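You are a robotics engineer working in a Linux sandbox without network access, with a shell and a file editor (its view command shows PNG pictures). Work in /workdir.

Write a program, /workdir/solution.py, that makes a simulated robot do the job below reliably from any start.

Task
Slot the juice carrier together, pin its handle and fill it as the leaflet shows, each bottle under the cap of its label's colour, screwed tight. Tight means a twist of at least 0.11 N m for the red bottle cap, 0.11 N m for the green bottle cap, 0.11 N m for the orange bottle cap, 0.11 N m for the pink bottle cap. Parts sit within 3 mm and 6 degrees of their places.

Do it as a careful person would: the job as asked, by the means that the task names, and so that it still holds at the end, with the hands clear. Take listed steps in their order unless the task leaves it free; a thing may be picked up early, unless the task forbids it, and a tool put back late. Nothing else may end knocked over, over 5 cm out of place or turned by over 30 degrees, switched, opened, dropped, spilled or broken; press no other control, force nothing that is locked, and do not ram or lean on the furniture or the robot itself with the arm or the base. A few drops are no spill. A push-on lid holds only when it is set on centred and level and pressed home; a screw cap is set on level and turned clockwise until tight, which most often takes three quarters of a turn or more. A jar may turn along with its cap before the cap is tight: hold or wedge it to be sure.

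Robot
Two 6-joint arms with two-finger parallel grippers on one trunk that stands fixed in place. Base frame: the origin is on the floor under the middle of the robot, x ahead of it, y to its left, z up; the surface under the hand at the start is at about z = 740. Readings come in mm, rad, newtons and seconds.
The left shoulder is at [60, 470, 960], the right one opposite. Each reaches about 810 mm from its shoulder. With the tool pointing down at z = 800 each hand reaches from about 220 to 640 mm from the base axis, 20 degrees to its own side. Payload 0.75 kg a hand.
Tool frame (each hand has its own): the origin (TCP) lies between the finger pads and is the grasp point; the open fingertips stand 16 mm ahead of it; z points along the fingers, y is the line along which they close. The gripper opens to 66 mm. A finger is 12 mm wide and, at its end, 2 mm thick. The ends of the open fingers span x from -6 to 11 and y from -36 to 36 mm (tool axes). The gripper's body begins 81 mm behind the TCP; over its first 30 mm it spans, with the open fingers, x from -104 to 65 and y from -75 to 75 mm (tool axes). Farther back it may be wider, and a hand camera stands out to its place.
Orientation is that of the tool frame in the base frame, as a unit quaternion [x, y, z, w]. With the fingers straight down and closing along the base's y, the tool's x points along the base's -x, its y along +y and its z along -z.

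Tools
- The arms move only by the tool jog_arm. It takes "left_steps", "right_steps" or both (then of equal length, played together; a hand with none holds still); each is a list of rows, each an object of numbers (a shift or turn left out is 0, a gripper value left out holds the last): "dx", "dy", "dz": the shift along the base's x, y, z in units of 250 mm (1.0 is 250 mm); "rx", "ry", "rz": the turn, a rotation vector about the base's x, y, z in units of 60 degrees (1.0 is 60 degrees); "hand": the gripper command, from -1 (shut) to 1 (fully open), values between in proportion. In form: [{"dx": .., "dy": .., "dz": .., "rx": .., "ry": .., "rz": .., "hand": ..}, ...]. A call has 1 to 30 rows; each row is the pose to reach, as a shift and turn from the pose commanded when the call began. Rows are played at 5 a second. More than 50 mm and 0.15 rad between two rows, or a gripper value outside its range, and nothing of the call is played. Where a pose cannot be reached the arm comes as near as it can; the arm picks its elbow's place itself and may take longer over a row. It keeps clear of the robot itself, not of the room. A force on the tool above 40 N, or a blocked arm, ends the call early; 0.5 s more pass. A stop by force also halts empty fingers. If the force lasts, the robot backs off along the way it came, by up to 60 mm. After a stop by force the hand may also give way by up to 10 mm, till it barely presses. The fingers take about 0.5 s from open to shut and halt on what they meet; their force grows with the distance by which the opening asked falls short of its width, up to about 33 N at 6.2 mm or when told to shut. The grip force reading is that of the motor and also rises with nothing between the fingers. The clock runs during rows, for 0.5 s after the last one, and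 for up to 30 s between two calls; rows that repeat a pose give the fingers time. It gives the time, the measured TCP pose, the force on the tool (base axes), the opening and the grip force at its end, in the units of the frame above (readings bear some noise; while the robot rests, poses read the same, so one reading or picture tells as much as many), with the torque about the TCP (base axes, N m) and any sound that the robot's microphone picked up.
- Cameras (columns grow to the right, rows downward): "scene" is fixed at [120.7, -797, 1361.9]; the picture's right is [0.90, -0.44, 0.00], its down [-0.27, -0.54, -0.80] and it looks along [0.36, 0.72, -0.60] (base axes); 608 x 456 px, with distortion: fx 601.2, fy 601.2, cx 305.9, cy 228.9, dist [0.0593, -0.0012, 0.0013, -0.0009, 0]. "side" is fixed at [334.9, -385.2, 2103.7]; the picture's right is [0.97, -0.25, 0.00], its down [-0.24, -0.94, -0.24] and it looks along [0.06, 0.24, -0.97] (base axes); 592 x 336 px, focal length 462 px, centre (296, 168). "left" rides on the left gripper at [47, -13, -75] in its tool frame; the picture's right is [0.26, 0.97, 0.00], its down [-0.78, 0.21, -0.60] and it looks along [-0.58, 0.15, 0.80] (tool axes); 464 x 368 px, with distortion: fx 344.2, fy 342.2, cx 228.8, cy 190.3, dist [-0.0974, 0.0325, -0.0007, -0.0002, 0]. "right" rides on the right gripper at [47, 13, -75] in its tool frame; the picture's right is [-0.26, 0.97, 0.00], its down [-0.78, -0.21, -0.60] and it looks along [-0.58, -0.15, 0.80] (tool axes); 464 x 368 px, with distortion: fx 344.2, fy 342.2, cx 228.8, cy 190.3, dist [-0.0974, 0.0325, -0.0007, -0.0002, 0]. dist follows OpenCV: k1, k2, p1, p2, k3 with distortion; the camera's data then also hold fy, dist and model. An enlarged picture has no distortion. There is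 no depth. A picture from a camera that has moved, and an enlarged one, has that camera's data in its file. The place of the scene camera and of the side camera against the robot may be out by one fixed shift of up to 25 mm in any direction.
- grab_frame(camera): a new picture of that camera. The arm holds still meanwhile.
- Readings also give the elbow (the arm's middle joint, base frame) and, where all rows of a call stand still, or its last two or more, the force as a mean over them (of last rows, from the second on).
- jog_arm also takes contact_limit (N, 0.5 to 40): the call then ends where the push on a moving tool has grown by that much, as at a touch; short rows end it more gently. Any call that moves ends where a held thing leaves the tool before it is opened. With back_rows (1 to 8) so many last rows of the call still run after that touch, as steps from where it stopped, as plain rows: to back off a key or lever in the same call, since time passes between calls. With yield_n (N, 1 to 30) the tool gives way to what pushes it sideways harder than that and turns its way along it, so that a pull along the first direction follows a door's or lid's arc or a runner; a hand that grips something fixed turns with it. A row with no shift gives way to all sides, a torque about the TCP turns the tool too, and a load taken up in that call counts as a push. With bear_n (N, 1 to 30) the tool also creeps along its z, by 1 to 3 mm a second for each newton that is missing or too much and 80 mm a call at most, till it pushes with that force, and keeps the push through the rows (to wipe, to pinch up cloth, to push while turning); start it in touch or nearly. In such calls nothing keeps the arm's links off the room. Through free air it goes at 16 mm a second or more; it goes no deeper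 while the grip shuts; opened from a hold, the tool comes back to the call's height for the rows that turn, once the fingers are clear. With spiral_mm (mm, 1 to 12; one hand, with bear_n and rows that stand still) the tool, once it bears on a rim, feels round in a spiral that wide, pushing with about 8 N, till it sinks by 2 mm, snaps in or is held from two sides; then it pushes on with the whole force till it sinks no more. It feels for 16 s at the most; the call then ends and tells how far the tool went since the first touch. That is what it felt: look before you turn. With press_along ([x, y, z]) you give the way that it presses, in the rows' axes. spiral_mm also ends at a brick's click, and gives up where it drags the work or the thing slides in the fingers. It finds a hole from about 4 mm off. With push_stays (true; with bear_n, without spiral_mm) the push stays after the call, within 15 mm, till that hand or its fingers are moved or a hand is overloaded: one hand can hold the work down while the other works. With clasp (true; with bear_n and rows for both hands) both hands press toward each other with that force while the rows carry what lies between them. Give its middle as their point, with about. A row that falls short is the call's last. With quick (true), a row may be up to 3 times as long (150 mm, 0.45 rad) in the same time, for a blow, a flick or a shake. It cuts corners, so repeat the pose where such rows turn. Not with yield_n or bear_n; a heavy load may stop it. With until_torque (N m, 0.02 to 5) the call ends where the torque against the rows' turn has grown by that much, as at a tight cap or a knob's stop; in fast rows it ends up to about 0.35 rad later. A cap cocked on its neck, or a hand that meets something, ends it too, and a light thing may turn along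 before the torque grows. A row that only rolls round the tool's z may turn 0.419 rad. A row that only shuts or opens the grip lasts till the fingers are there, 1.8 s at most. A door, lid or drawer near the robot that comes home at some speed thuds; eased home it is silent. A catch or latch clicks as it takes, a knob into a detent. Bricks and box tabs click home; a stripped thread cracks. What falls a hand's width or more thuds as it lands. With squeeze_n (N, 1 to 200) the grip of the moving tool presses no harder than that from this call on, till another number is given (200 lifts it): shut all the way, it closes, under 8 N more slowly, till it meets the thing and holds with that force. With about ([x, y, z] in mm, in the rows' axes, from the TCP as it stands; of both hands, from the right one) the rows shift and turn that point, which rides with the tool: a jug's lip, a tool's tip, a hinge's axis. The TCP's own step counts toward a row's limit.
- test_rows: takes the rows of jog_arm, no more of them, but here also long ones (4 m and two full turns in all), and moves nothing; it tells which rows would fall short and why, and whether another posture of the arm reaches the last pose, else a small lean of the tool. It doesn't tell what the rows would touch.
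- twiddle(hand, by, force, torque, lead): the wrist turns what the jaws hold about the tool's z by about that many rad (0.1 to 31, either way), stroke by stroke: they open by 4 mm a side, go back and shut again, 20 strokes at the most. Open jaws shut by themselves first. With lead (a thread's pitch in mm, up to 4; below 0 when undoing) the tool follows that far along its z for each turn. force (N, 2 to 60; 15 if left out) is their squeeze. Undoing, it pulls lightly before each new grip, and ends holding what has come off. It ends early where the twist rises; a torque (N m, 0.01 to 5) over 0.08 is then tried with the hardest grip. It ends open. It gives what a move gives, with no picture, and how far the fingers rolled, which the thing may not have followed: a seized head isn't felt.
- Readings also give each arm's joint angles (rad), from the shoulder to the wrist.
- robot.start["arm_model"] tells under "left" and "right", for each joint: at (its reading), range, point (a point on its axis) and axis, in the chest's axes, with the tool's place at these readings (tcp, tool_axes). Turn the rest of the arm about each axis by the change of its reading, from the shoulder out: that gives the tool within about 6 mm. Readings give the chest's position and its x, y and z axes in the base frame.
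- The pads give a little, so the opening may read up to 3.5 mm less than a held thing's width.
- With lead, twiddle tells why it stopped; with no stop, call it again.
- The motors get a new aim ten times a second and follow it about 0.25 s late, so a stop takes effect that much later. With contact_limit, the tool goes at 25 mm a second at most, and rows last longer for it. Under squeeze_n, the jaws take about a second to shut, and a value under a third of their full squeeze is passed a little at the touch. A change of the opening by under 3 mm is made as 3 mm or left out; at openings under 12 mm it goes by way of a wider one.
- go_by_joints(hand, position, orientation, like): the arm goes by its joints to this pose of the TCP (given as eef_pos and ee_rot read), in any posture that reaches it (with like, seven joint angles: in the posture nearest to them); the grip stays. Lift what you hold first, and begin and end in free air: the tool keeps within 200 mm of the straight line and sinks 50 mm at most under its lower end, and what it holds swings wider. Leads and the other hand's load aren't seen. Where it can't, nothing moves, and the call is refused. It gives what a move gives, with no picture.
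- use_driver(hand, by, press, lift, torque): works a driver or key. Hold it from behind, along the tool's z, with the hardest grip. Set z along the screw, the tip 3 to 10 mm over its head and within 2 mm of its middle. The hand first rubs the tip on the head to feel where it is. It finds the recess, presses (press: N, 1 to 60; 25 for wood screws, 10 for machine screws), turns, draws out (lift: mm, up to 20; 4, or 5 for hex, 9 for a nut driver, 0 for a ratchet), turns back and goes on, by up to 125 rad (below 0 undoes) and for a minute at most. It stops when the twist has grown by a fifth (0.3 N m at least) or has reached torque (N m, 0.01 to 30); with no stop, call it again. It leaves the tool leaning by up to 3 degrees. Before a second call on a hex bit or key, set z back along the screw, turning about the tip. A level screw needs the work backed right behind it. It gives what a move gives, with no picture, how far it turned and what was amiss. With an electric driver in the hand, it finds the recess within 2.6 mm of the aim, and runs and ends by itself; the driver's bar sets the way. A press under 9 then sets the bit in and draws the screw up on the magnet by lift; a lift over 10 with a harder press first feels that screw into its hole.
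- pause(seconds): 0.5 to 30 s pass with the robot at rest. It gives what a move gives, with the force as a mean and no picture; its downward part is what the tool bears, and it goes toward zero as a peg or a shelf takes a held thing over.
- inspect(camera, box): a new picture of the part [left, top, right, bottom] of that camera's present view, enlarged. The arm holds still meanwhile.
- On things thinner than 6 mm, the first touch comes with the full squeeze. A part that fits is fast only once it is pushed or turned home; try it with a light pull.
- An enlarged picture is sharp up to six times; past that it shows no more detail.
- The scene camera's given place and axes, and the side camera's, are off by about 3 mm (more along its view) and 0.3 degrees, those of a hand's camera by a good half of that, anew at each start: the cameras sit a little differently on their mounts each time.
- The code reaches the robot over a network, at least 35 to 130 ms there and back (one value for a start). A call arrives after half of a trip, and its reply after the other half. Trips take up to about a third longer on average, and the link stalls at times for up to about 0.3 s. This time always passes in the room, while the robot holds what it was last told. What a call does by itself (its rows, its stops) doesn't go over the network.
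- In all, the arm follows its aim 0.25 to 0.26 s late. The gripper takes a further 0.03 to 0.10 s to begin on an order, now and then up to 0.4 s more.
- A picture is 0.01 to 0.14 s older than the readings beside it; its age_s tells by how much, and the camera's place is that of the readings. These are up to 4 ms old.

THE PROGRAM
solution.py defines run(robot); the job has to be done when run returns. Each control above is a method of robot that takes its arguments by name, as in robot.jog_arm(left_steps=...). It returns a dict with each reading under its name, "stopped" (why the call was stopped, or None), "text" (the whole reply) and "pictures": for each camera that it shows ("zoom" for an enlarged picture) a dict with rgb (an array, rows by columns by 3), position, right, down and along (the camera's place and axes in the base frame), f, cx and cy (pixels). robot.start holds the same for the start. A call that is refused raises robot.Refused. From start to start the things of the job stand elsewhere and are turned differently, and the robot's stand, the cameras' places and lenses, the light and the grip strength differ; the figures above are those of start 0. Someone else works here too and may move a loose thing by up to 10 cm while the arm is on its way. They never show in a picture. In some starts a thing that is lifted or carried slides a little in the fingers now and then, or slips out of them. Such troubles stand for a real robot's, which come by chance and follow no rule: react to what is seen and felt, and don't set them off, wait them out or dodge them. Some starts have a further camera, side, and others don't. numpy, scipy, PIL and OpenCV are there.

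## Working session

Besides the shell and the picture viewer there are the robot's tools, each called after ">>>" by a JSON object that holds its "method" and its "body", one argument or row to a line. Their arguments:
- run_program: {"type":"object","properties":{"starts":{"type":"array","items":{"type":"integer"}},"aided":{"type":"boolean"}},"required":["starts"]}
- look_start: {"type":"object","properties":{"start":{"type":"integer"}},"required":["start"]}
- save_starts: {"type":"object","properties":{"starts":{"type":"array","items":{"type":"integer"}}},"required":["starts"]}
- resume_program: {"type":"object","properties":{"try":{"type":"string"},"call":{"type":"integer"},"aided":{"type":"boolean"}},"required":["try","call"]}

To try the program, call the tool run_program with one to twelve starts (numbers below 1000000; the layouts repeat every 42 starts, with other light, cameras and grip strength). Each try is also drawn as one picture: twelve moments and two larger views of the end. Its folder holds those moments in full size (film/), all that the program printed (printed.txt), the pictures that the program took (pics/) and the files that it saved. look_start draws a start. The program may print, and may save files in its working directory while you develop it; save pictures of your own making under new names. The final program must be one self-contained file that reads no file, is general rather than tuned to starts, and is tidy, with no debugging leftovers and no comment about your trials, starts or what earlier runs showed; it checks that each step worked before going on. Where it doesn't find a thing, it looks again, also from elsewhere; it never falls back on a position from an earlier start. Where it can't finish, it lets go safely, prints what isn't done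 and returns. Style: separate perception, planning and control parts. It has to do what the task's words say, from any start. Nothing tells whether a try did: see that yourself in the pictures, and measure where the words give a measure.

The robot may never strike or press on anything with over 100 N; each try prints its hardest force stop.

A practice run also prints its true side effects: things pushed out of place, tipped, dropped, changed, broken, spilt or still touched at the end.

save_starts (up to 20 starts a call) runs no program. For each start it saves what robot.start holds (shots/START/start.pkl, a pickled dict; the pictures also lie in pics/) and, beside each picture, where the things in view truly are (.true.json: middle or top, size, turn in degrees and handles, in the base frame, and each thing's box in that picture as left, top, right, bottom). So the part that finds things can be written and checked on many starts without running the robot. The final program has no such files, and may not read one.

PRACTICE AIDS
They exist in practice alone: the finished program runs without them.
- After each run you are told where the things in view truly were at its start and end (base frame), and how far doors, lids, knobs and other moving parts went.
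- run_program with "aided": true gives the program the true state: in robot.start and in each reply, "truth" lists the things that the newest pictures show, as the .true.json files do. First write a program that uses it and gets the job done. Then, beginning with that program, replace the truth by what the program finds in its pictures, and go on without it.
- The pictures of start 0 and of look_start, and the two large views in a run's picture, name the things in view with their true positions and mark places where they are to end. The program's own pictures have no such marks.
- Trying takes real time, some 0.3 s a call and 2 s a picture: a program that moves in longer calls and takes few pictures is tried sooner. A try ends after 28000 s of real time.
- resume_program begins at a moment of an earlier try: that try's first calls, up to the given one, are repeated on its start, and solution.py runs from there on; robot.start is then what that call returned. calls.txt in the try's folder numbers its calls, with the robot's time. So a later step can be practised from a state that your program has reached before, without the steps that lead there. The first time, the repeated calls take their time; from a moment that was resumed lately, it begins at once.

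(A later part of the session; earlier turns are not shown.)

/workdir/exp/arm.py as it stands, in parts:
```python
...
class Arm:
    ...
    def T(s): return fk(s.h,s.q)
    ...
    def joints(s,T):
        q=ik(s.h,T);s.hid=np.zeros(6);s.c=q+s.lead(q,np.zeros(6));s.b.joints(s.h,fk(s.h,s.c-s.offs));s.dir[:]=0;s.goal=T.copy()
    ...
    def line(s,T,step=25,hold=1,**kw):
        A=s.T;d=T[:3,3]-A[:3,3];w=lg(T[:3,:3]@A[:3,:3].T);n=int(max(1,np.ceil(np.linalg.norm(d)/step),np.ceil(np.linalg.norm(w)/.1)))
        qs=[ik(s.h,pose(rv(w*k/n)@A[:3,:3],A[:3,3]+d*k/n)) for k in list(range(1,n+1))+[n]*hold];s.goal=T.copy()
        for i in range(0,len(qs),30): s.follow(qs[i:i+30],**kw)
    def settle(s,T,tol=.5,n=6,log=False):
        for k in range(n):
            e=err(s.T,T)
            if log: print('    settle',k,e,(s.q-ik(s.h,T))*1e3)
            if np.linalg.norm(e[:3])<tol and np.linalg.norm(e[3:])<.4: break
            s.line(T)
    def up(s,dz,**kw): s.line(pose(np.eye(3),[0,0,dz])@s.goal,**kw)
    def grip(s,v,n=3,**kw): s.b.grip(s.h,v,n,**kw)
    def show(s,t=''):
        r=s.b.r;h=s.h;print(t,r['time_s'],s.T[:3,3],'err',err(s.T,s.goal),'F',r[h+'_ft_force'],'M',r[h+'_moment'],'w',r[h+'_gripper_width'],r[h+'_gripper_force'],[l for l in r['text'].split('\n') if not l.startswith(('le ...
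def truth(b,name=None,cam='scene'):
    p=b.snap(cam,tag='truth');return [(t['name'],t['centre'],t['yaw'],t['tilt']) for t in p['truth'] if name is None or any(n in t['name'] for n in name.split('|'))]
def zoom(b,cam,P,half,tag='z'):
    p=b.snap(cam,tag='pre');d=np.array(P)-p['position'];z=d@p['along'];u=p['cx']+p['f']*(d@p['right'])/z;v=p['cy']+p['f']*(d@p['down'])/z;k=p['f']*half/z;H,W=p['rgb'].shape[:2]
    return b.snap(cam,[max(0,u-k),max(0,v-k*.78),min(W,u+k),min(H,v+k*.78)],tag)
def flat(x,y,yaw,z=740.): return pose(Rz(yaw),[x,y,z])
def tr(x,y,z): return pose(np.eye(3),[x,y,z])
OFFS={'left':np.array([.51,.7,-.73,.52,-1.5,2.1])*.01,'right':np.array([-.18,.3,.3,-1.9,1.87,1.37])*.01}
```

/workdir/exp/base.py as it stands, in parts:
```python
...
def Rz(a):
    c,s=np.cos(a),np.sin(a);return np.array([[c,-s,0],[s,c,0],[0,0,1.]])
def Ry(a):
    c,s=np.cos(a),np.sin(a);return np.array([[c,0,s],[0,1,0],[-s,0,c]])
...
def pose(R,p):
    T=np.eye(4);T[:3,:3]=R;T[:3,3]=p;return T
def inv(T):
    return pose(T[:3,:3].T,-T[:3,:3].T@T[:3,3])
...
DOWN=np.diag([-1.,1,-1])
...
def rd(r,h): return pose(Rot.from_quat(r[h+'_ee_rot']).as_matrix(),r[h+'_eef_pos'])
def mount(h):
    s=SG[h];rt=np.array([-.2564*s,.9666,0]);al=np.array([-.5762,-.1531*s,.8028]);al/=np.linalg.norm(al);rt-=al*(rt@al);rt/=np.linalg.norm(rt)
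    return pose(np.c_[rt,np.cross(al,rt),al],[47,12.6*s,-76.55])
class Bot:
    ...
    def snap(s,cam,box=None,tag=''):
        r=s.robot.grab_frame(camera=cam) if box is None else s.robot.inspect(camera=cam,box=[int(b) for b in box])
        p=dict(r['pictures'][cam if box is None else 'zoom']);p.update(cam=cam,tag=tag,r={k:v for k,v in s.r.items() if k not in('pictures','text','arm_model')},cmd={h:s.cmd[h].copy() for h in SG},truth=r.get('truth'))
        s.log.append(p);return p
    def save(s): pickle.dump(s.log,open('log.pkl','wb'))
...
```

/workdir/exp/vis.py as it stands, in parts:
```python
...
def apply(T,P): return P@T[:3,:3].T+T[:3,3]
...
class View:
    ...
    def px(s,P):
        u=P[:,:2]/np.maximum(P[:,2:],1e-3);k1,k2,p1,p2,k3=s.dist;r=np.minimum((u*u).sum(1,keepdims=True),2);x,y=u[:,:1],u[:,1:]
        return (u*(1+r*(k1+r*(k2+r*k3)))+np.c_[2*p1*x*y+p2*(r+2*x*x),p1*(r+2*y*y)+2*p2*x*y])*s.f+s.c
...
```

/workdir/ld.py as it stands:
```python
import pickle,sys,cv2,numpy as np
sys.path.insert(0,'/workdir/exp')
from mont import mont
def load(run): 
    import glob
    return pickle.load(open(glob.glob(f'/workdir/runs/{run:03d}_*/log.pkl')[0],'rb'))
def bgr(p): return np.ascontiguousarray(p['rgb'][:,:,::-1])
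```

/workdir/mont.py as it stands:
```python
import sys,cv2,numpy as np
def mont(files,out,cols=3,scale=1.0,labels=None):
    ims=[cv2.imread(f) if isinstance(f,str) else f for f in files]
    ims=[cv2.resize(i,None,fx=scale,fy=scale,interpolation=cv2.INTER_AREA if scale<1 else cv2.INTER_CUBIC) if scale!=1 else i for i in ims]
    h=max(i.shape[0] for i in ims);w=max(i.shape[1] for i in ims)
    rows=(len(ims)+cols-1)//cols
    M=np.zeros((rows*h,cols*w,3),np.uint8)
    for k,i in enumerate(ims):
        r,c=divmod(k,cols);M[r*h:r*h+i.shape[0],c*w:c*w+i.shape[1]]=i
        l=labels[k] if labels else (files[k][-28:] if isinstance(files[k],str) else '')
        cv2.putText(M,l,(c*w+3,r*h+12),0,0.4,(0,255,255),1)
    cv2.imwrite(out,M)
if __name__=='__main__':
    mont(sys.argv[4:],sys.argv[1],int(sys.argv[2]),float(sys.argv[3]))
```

View /workdir/v/a.png

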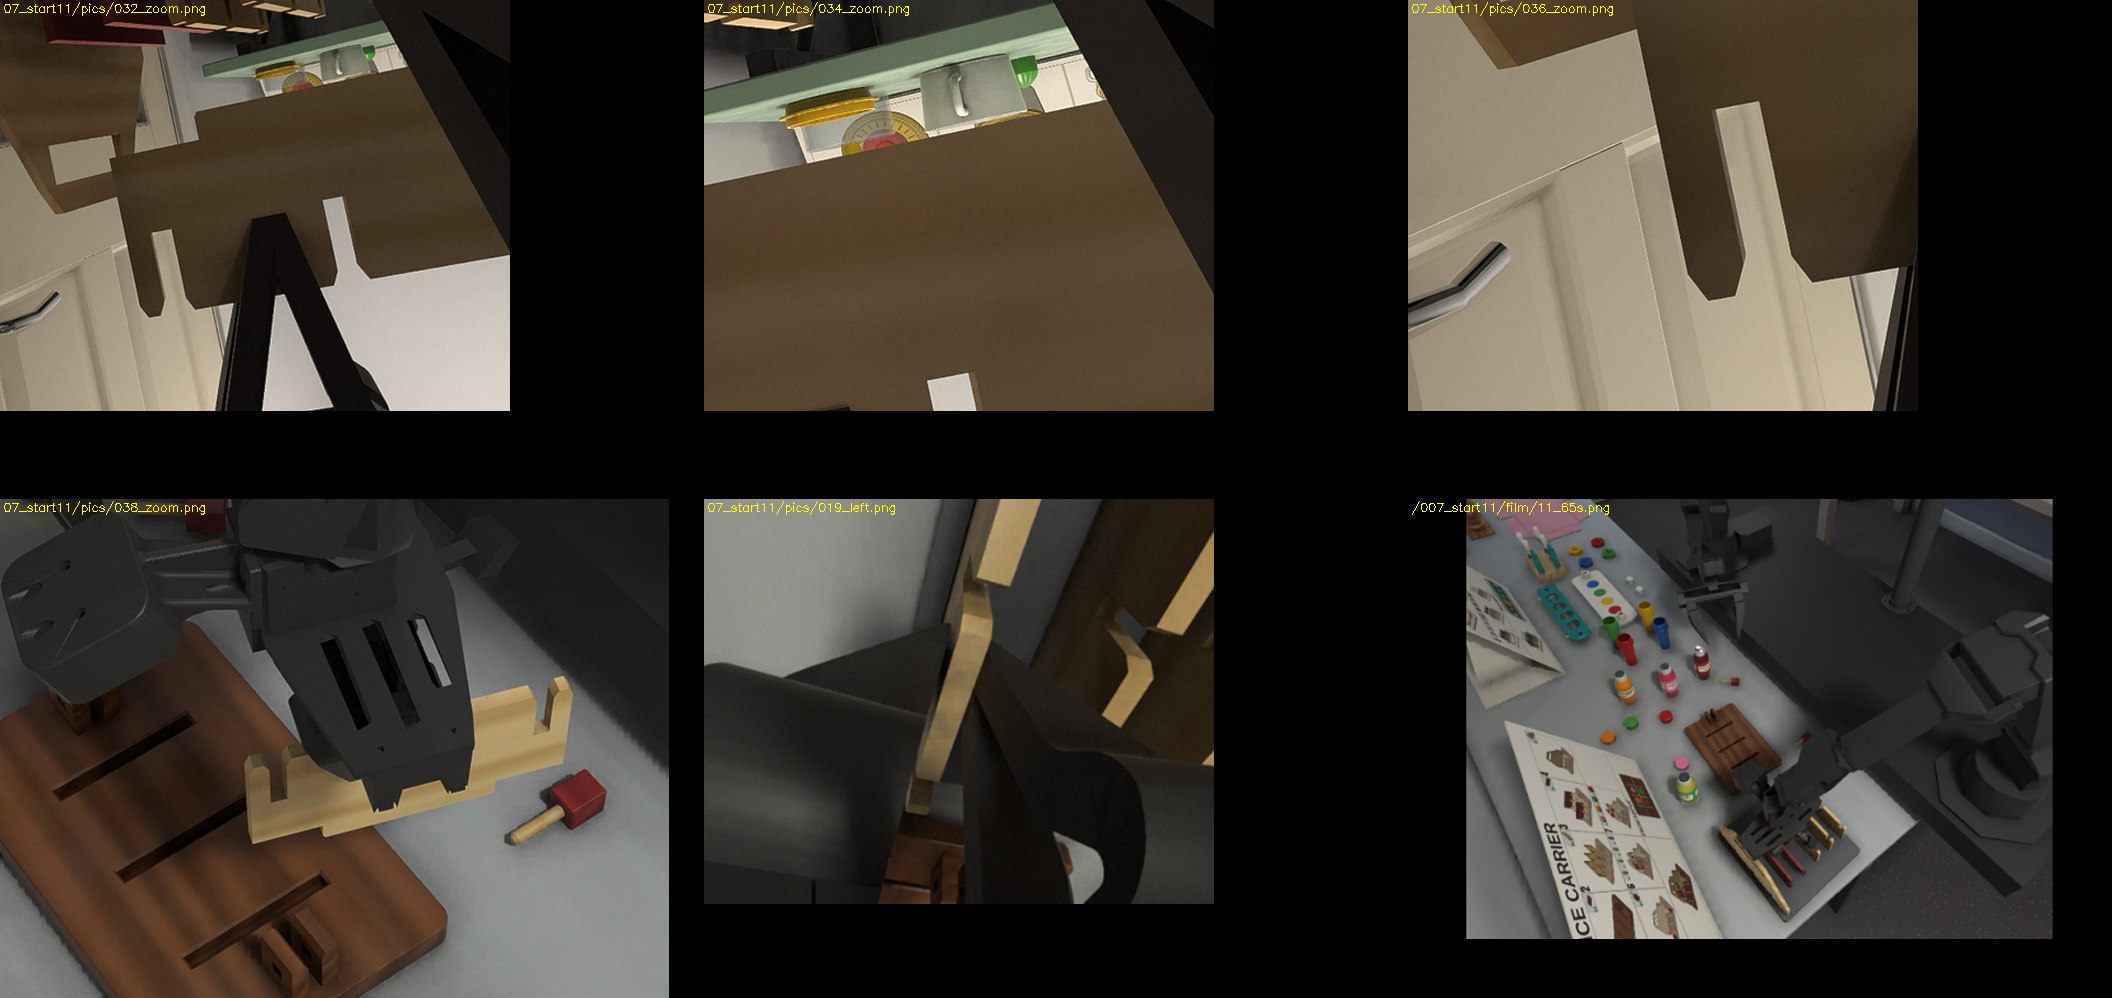

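```bash
cd /workdir; cat > exp/e4.py <<'E'
def run(robot):
    b=Bot(robot);h='left'
    b.joints('right',pose(Rz(.5)@DOWN,[300,-400,1020]))
    cam=robot.start['pictures']['scene'];P=np.array([500,-10,930.]);d=P-cam['position'];d/=np.linalg.norm(d)
    z=np.cross(Z,d);z/=np.linalg.norm(z);z*=np.sign(z[0]);print(d,z)
    try:
      for name,x in (('x-',d),('y',np.cross(d,z)),('x+',-d)):
        R=np.c_[x,np.cross(z,x),z];T=pose(R,P+z*40)
        b.r=robot.go_by_joints(hand=h,position=list(map(float,T[:3,3])),orientation=list(map(float,Rot.from_matrix(R).as_quat())));b.cmd[h]=T;b.show(h)
        for g in (1,-1):
            b.grip(h,g);zoom(b,'scene',P-z*50,170,name);zoom(b,'scene',P-z*10,90,name)
      b.joints(h,pose(Rz(0)@DOWN,[300,100,960]))
      for g in np.linspace(-1,1,12): b.grip(h,g);b.snap(h,tag='fing')
    finally: b.save()
E
cat exp/base.py exp/arm.py exp/e4.py > solution.py
```

```text
(no output)
```

>>> {"method": "run_program", "body": {
  "starts": [11],
  "aided": true
}}

```text
start 11: the program ran to its end; ended at 49 s after 59 calls; force stops 0; side effects: none; picture: runs/008_start11/film.png
truly, at the start (base frame, mm): carrier floor middle [370.0, 49.0, 762.0], turned -92.0 degrees; cross board middle [328.0, 294.0, 775.0], turned -87.0 degrees; cross board middle [362.0, 296.0, 775.0], turned -87.0 degrees; cross board middle [396.0, 297.0, 775.0], turned -87.0 degrees; side board middle [430.0, 299.0, 770.0], turned -87.0 degrees; side board middle [464.0, 300.0, 770.0], turned -87.0 degrees; handle board middle [498.0, 302.0, 814.0], turned -87.0 degrees; locking pin middle [262.0, -114.0, 748.0], turned -131.0 degrees; locking pin middle [232.0, 134.0, 748.0], turned -92.0 degrees; pomegranate juice bottle middle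 [301.0, -178.0, 788.0], turned 109.0 degrees; apple juice bottle middle [512.0, 98.0, 788.0], turned -169.0 degrees; orange juice bottle middle [489.0, -219.0, 788.0], turned -115.0 degrees; raspberry juice bottle middle [396.0, -177.0, 788.0], turned -52.0 degrees; red bottle cap middle [447.0, -115.0, 747.0], turned -19.0 degrees; green bottle cap middle [520.0, -148.0, 747.0], turned -144.0 degrees; orange bottle cap middle [580.0, -142.0, 747.0], turned 58.0 degrees
truly, at the end (base frame, mm): carrier floor middle [370.0, 49.0, 762.0], turned -92.0 degrees; cross board middle [328.0, 294.0, 775.0], turned -87.0 degrees; cross board middle [362.0, 296.0, 775.0], turned -87.0 degrees; cross board middle [396.0, 297.0, 775.0], turned -87.0 degrees; side board middle [430.0, 299.0, 770.0], turned -87.0 degrees; side board middle [464.0, 300.0, 770.0], turned -87.0 degrees; handle board middle [498.0, 302.0, 814.0], turned -87.0 degrees; locking pin middle [262.0, -114.0, 748.0], turned -131.0 degrees; locking pin middle [232.0, 134.0, 748.0], turned -92.0 degrees; pomegranate juice bottle middle [301.0, -178.0, 788.0], turned 109.0 degrees; apple juice bottle middle [512.0, 98.0, 788.0], turned -169.0 degrees; orange juice bottle middle [489.0, -219.0, 788.0], turned -115.0 degrees; raspberry juice bottle middle [396.0, -177.0, 788.0], turned -52.0 degrees; red bottle cap middle [447.0, -115.0, 747.0], turned -19.0 degrees; green bottle cap middle [520.0, -148.0, 747.0], turned -144.0 degrees; orange bottle cap middle [580.0, -142.0, 747.0], turned 58.0 degrees
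[-0.2 -0.6 -0.8] [ 1.  -0.3  0. ]
 5.4 [538.8, -17.1, 917.7] err [  0.1   3.1 -12.3] [ 0.9  1.2 -0.1] F [-8.1, 12.8, 5.4] M [0.05, 0.09, -0.25] w 66.0 0.1 None []
 12.1 [538.6, -18.0, 918.6] err [ -0.1   2.2 -11.4] [ 1.  1. -0.] F [-0.4, 2.0, 3.1] M [0.0, 0.21, -0.14] w 0.0 17.6 None []
 19.0 [538.6, -17.7, 918.4] err [ -0.1   2.5 -11.6] [1.3 0.7 0.2] F [-0.9, 2.1, 2.7] M [0.05, 0.1, -0.15] w 0.0 17.4 None []
```

```bash
cd /workdir; cat > t4.py <<'E'
from ld import *
from vis import *
L=load(8);ims=[]
idx=[i for i,p in enumerate(L) if p['tag'] in('x-','y','x+')]
for i in (idx[0],idx[2],idx[4]):
    p=L[i];v=View(p);T=inv(v.T)@rd(p['r'],'left');k=2.4
    a,zz=np.meshgrid(np.arange(-130,130,1/k),np.arange(-230,40,1/k));P=np.c_[a.ravel()*(p['tag']=='y'),a.ravel()*(p['tag']!='y'),zz.ravel()]
    u=v.px(apply(T,P)).astype(np.float32).reshape(*a.shape,2);im=cv2.remap(bgr(p),u[...,0],u[...,1],cv2.INTER_CUBIC);im=(255*(im/255)**.55).astype(np.uint8)
    for g in range(-120,130,20): cv2.line(im,(int((g+130)*k),0),(int((g+130)*k),999),(0,200,0),1);cv2.putText(im,str(g),(int((g+130)*k),25),0,.4,(0,0,255))
    for g in range(-220,40,20): cv2.line(im,(0,int((g+230)*k)),(999,int((g+230)*k)),(0,200,0),1);cv2.putText(im,str(g),(0,int((g+230)*k)),0,.4,(0,0,255))
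    ims.append(im)
mont(ims,'v/a.png',3,1)
E
python3 t4.py
```

```text
(no output)
```

View /workdir/v/a.png

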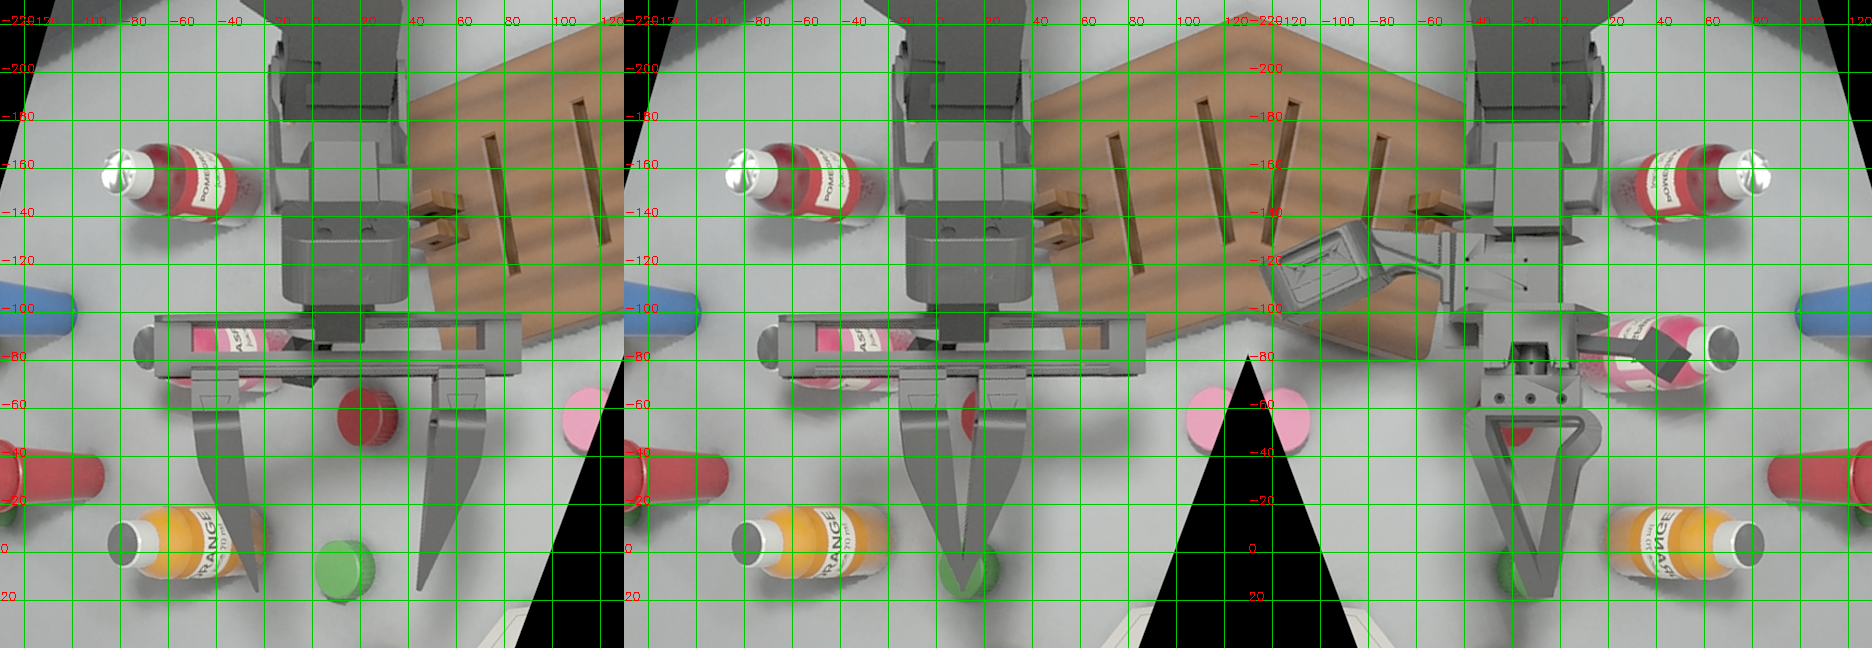

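```bash
cd /workdir; cat > exp/e3.py <<'E'
def run(robot):
    b=Bot(robot);L=Arm(b,'left',OFFS['left']);R=Arm(b,'right',OFFS['right'])
    R.joints(pose(Rz(1.2)@Ry(-.9)@DOWN,[280,-100,930]))
    try:
      for k,(x,y,top,s,tilt) in enumerate([(328,294.3,804,25,0),(498,302,883,0,0),(430,299,795,-45,35)]):
        B=flat(x,y,np.radians(-87),top);GB=pose(Ry(-np.radians(tilt))@DOWN,[s,0,-2]);G=B@GB
        L.joints(tr(0,0,(950 if k!=1 else 960)-G[2,3])@G);L.grip(-.5);L.show('above');b.snap('left',tag='above')
        L.line(tr(0,0,32)@G);b.snap('left',tag='pre');L.line(G,step=10);L.show('down')
        L.grip(-1);L.show('shut');b.snap('left',tag='shut');L.up(25,step=5);L.show('lift');L.up(110);L.show('lifted');b.snap('left',tag='held');print(truth(b,['cross','handle','side'][k]))
        S=flat(350,130,np.radians(-20),900 if k!=1 else 960);L.joints(tr(0,0,50)@S@GB);L.line(S@GB);L.show('shown');b.snap('left',tag='held')
        c=S[:3,3]-[0,0,25 if k!=1 else 65]
        R.joints(pose(Rz(1.22)@Ry(-1.0)@DOWN,c+Rz(1.22)@[-170 if k!=1 else -230,-12,25]))
        for p in (zoom(b,'right',c,80 if k!=1 else 115),zoom(b,'scene',c,120)): p['B']=L.T@inv(GB);p['C']=R.T@mount('right');p['k']=k
        R.joints(pose(Rz(1.2)@Ry(-.9)@DOWN,[280,-100,930]))
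        L.joints(tr(0,0,130)@G);L.line(tr(0,0,14)@G);L.settle(L.goal);L.line(tr(0,0,-1)@G,step=3);L.show('back');L.grip(-.5);L.up(100);print(truth(b,['cross','handle','side'][k]))
    finally: b.save()
E
cat exp/base.py exp/arm.py exp/e3.py > solution.py
```

```text
(no output)
```

>>> {"method": "run_program", "body": {
  "starts": [11],
  "aided": true
}}

```text
start 11: the program ran to its end; ended at 110 s after 97 calls; force stops 0; side effects: none; picture: runs/009_start11/film.png
truly, at the start (base frame, mm): carrier floor middle [370.0, 49.0, 762.0], turned -92.0 degrees; cross board middle [328.0, 294.0, 775.0], turned -87.0 degrees; cross board middle [362.0, 296.0, 775.0], turned -87.0 degrees; cross board middle [396.0, 297.0, 775.0], turned -87.0 degrees; side board middle [430.0, 299.0, 770.0], turned -87.0 degrees; side board middle [464.0, 300.0, 770.0], turned -87.0 degrees; handle board middle [498.0, 302.0, 814.0], turned -87.0 degrees; locking pin middle [262.0, -114.0, 748.0], turned -131.0 degrees; locking pin middle [232.0, 134.0, 748.0], turned -92.0 degrees; pomegranate juice bottle middle [301.0, -178.0, 788.0], turned 109.0 degrees; apple juice bottle middle [512.0, 98.0, 788.0], turned -169.0 degrees; orange juice bottle middle [489.0, -219.0, 788.0], turned -115.0 degrees; raspberry juice bottle middle [396.0, -177.0, 788.0], turned -52.0 degrees; red bottle cap middle [447.0, -115.0, 747.0], turned -19.0 degrees; green bottle cap middle [520.0, -148.0, 747.0], turned -144.0 degrees; orange bottle cap middle [580.0, -142.0, 747.0], turned 58.0 degrees
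truly, at the end (base frame, mm): carrier floor middle [370.0, 49.0, 762.0], turned -92.0 degrees; cross board middle [337.0, 296.0, 775.0], turned -89.0 degrees; cross board middle [371.0, 297.0, 775.0], turned -89.0 degrees; cross board middle [404.0, 297.0, 775.0], turned -89.0 degrees; side board middle [442.0, 298.0, 770.0], turned -89.0 degrees; side board middle [476.0, 298.0, 770.0], turned -89.0 degrees; handle board middle [507.0, 298.0, 814.0], turned -89.0 degrees; locking pin middle [262.0, -114.0, 748.0], turned -131.0 degrees; locking pin middle [232.0, 134.0, 748.0], turned -92.0 degrees; pomegranate juice bottle middle [301.0, -178.0, 788.0], turned 109.0 degrees; apple juice bottle middle [512.0, 98.0, 788.0], turned -169.0 degrees; orange juice bottle middle [489.0, -219.0, 788.0], turned -115.0 degrees; raspberry juice bottle middle [396.0, -177.0, 788.0], turned -52.0 degrees; red bottle cap middle [447.0, -115.0, 747.0], turned -19.0 degrees; green bottle cap middle [520.0, -148.0, 747.0], turned -144.0 degrees; orange bottle cap middle [580.0, -142.0, 747.0], turned 58.0 degrees
0, 296.0, 775.0], -87.0, 0), ('cross board', [396.0, 297.0, 775.0], -87.0, 0)]
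shown 19.1 [373.5 122.9 897.2] err [ 0.   1.4 -0.8  0.1  0.2  0.2] F [1.4, -1.3, 3.6] M [0.17, 0.24, -0.03] w 4.8 24.8 []
back 35.3 [331.1 269.7 802.4] err [ 1.8  0.4  1.4  0.  -0.2 -0.1] F [1.2, -0.6, 8.4] M [0.03, 0.24, -0.01] w 5.1 25.0 []
[('cross board', [327.0, 294.0, 775.0], -87.0, 0), ('cross board', [362.0, 296.0, 775.0], -87.0, 0), ('cross board', [395.0, 297.0, 775.0], -87.0, 0)]
above 42.3 [496.8 301.7 963.1] err [-1.2 -0.3  3.1 -0.2 -0.5 -0.2] F [-12.1, 4.0, -3.9] M [0.01, -0.31, -0.01] w 17.0 0.1 []
down 45.7 [497.5 301.3 879.9] err [-0.5 -0.7 -1.1  0.1  0.3 -0.2] F [1.6, -1.2, 4.5] M [0.07, 0.26, 0.03] w 17.0 0.1 []
shut 47.1 [497.7 301.4 879.7] err [-0.3 -0.6 -1.3  0.1  0.2 -0.2] F [1.7, -0.6, 6.7] M [0.18, 0.21, -0.04] w 5.1 25.2 []
lift 49.4 [498.3 302.  904.5] err [ 0.3 -0.  -1.5  0.   0.1  0. ] F [1.8, -1.2, -8.3] M [-0.2, -0.19, 0.02] w 5.1 24.7 []
lifted 51.3 [ 498.8  302.  1015.9] err [ 0.8 -0.  -0.1  0.   0.   0.2] F [0.6, -0.5, -7.7] M [-0.19, -0.23, 0.01] w 5.1 24.5 []
[('handle board', [496.0, 302.0, 951.0], -87.0, 1)]
shown 55.3 [350.3 130.9 956.8] err [ 0.3  0.9 -1.2 -0.  -0.  -0.2] F [2.5, -1.5, 4.5] M [0.19, 0.27, 0.01] w 5.1 24.5 []
back 71.3 [500.8 302.3 888.5] err [ 2.8  0.3  8.5 -0.4 -1.   0.1] F [-0.9, 0.9, 13.7] M [0.19, -0.07, 0.01] w 5.4 24.9 []
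[('handle board', [498.0, 302.0, 814.0], -87.0, 0)]
above 77.9 [427.3 342.4 946.4] err [-0.3 -1.5 -3.6 -0.1  0.9 -0.4] F [9.1, 0.6, -1.3] M [0.06, 0.08, -0.08] w 16.3 0.2 []
down 81.5 [434.1 344.3 810.2] err [ 6.5  0.4 17.2 -1.2 -1.9  0.5] F [-13.0, 3.0, 34.9] M [-0.01, -0.05, -0.14] w 15.6 0.0 []
shut 83.0 [438.  344.6 810.7] err [10.4  0.7 17.7 -1.2 -2.6  1.1] F [-4.3, 3.4, 32.8] M [-0.04, 0.09, -0.29] w 3.1 24.8 []
lift 84.6 [426.2 343.2 818.6] err [-1.5 -0.7  0.6 -0.2 -0.1 -0. ] F [9.6, -0.9, -7.7] M [0.03, -0.15, 0.2] w 0.0 17.9 []
lifted 86.5 [426.1 343.5 926.5] err [-1.5 -0.4 -1.5 -0.   0.3  0. ] F [-0.5, -1.6, -7.3] M [0.02, -0.29, 0.18] w 0.0 17.5 []
[('side board', [429.0, 299.0, 770.0], -87.0, 0), ('side board', [463.0, 300.0, 770.0], -87.0, 0)]
shown 91.3 [306.9 143.3 887.4] err [ -0.8  -2.1 -10.6   0.7   0.6  -0.7] F [-0.7, -1.7, 4.9] M [0.23, 0.03, 0.17] w 0.0 17.8 []
back 105.7 [428.  344.  797.9] err [ 0.4  0.1  5.9 -0.5 -0.3  0. ] F [-7.3, 3.5, 20.6] M [0.29, 0.0, -0.01] w 0.0 17.0 []
[('side board', [442.0, 298.0, 770.0], -89.0, 9), ('side board', [476.0, 298.0, 770.0], -89.0, 9)]
```

```bash
cd /workdir; cat > t4.py <<'E'
from ld import *
from vis import *
L=load(9);ims=[]
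for p in L:
    if 'B' not in p or p['cam']!='right': continue
    v=View(p);T=inv(p['C'])@p['B'];k=4.4;H=150 if p['k']==1 else 70
    a,zz=np.meshgrid(np.arange(-105,105,1/k),np.arange(8,-H,-1/k));P=np.c_[a.ravel(),a.ravel()*0-3,zz.ravel()]
    u=v.px(apply(T,P)).astype(np.float32).reshape(*a.shape,2);im=cv2.remap(bgr(p),u[...,0],u[...,1],cv2.INTER_CUBIC);im=(255*(im/255)**.55).astype(np.uint8);ov=im.copy()
    for g in range(-100,110,10): cv2.line(ov,(int((g+105)*k),0),(int((g+105)*k),999),(0,200,0),1);cv2.putText(im,str(g),(int((g+105)*k),12),0,.4,(0,0,255))
    for g in range(0,-H,-10): cv2.line(ov,(0,int((8-g)*k)),(999,int((8-g)*k)),(0,200,0),1);cv2.putText(im,str(g),(0,int((8-g)*k)),0,.4,(0,0,255))
    ims.append(cv2.addWeighted(im,.7,ov,.3,0))
mont([np.vstack([ims[0],ims[2]]),ims[1]],'v/a.png',2,1)
E
python3 t4.py
```

```text
(no output)
```

View /workdir/v/a.png

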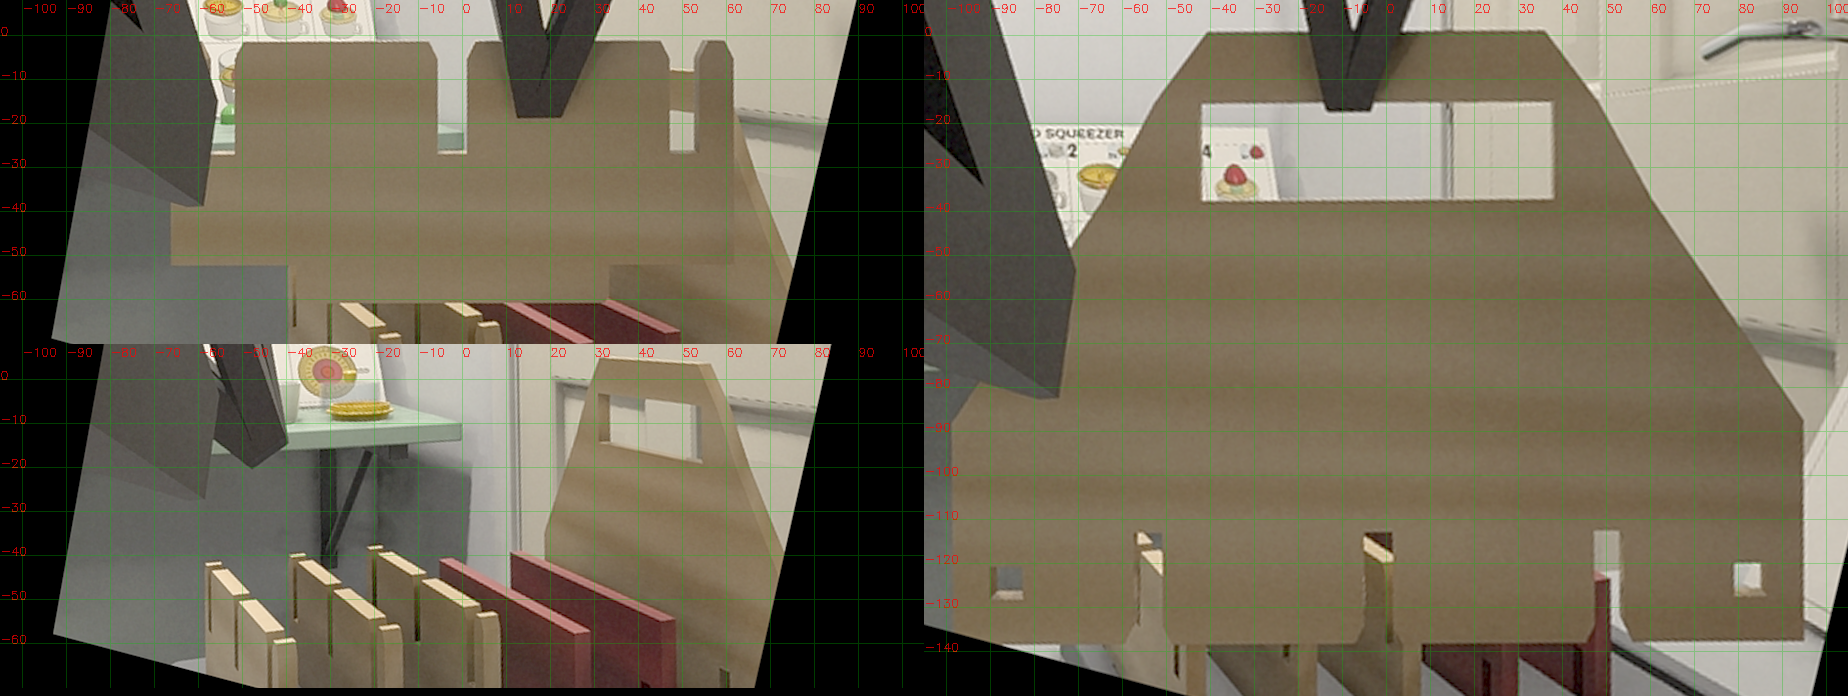

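```bash
cd /workdir; python3 - <<'E'
from ld import *
L=load(9);idx=[i for i,p in enumerate(L) if p['cam']=='left' and p['tag'] in('above','pre','shut','held')]
print([(i,L[i]['tag']) for i in idx])
sel=[idx[3],idx[8],idx[10],idx[11],idx[12]]
import glob
mont([bgr(L[i]) for i in sel]+[cv2.imread(f)[100:468,100:564] for f in sorted(glob.glob('runs/009_start11/film/*.png'))[8:9]],'v/a.png',3,1,[str(i)+L[i]['tag'] for i in sel]+[''])
E
ls runs/009_start11/film
```

```text
[(0, 'above'), (1, 'pre'), (2, 'shut'), (3, 'held'), (5, 'held'), (11, 'above'), (12, 'pre'), (13, 'shut'), (14, 'held'), (16, 'held'), (22, 'above'), (23, 'pre'), (24, 'shut'), (25, 'held'), (27, 'held')]
00_0s.png
01_16s.png
02_21s.png
03_32s.png
04_39s.png
05_52s.png
06_57s.png
07_75s.png
08_80s.png
09_93s.png
10_100s.png
11_110s.png
```

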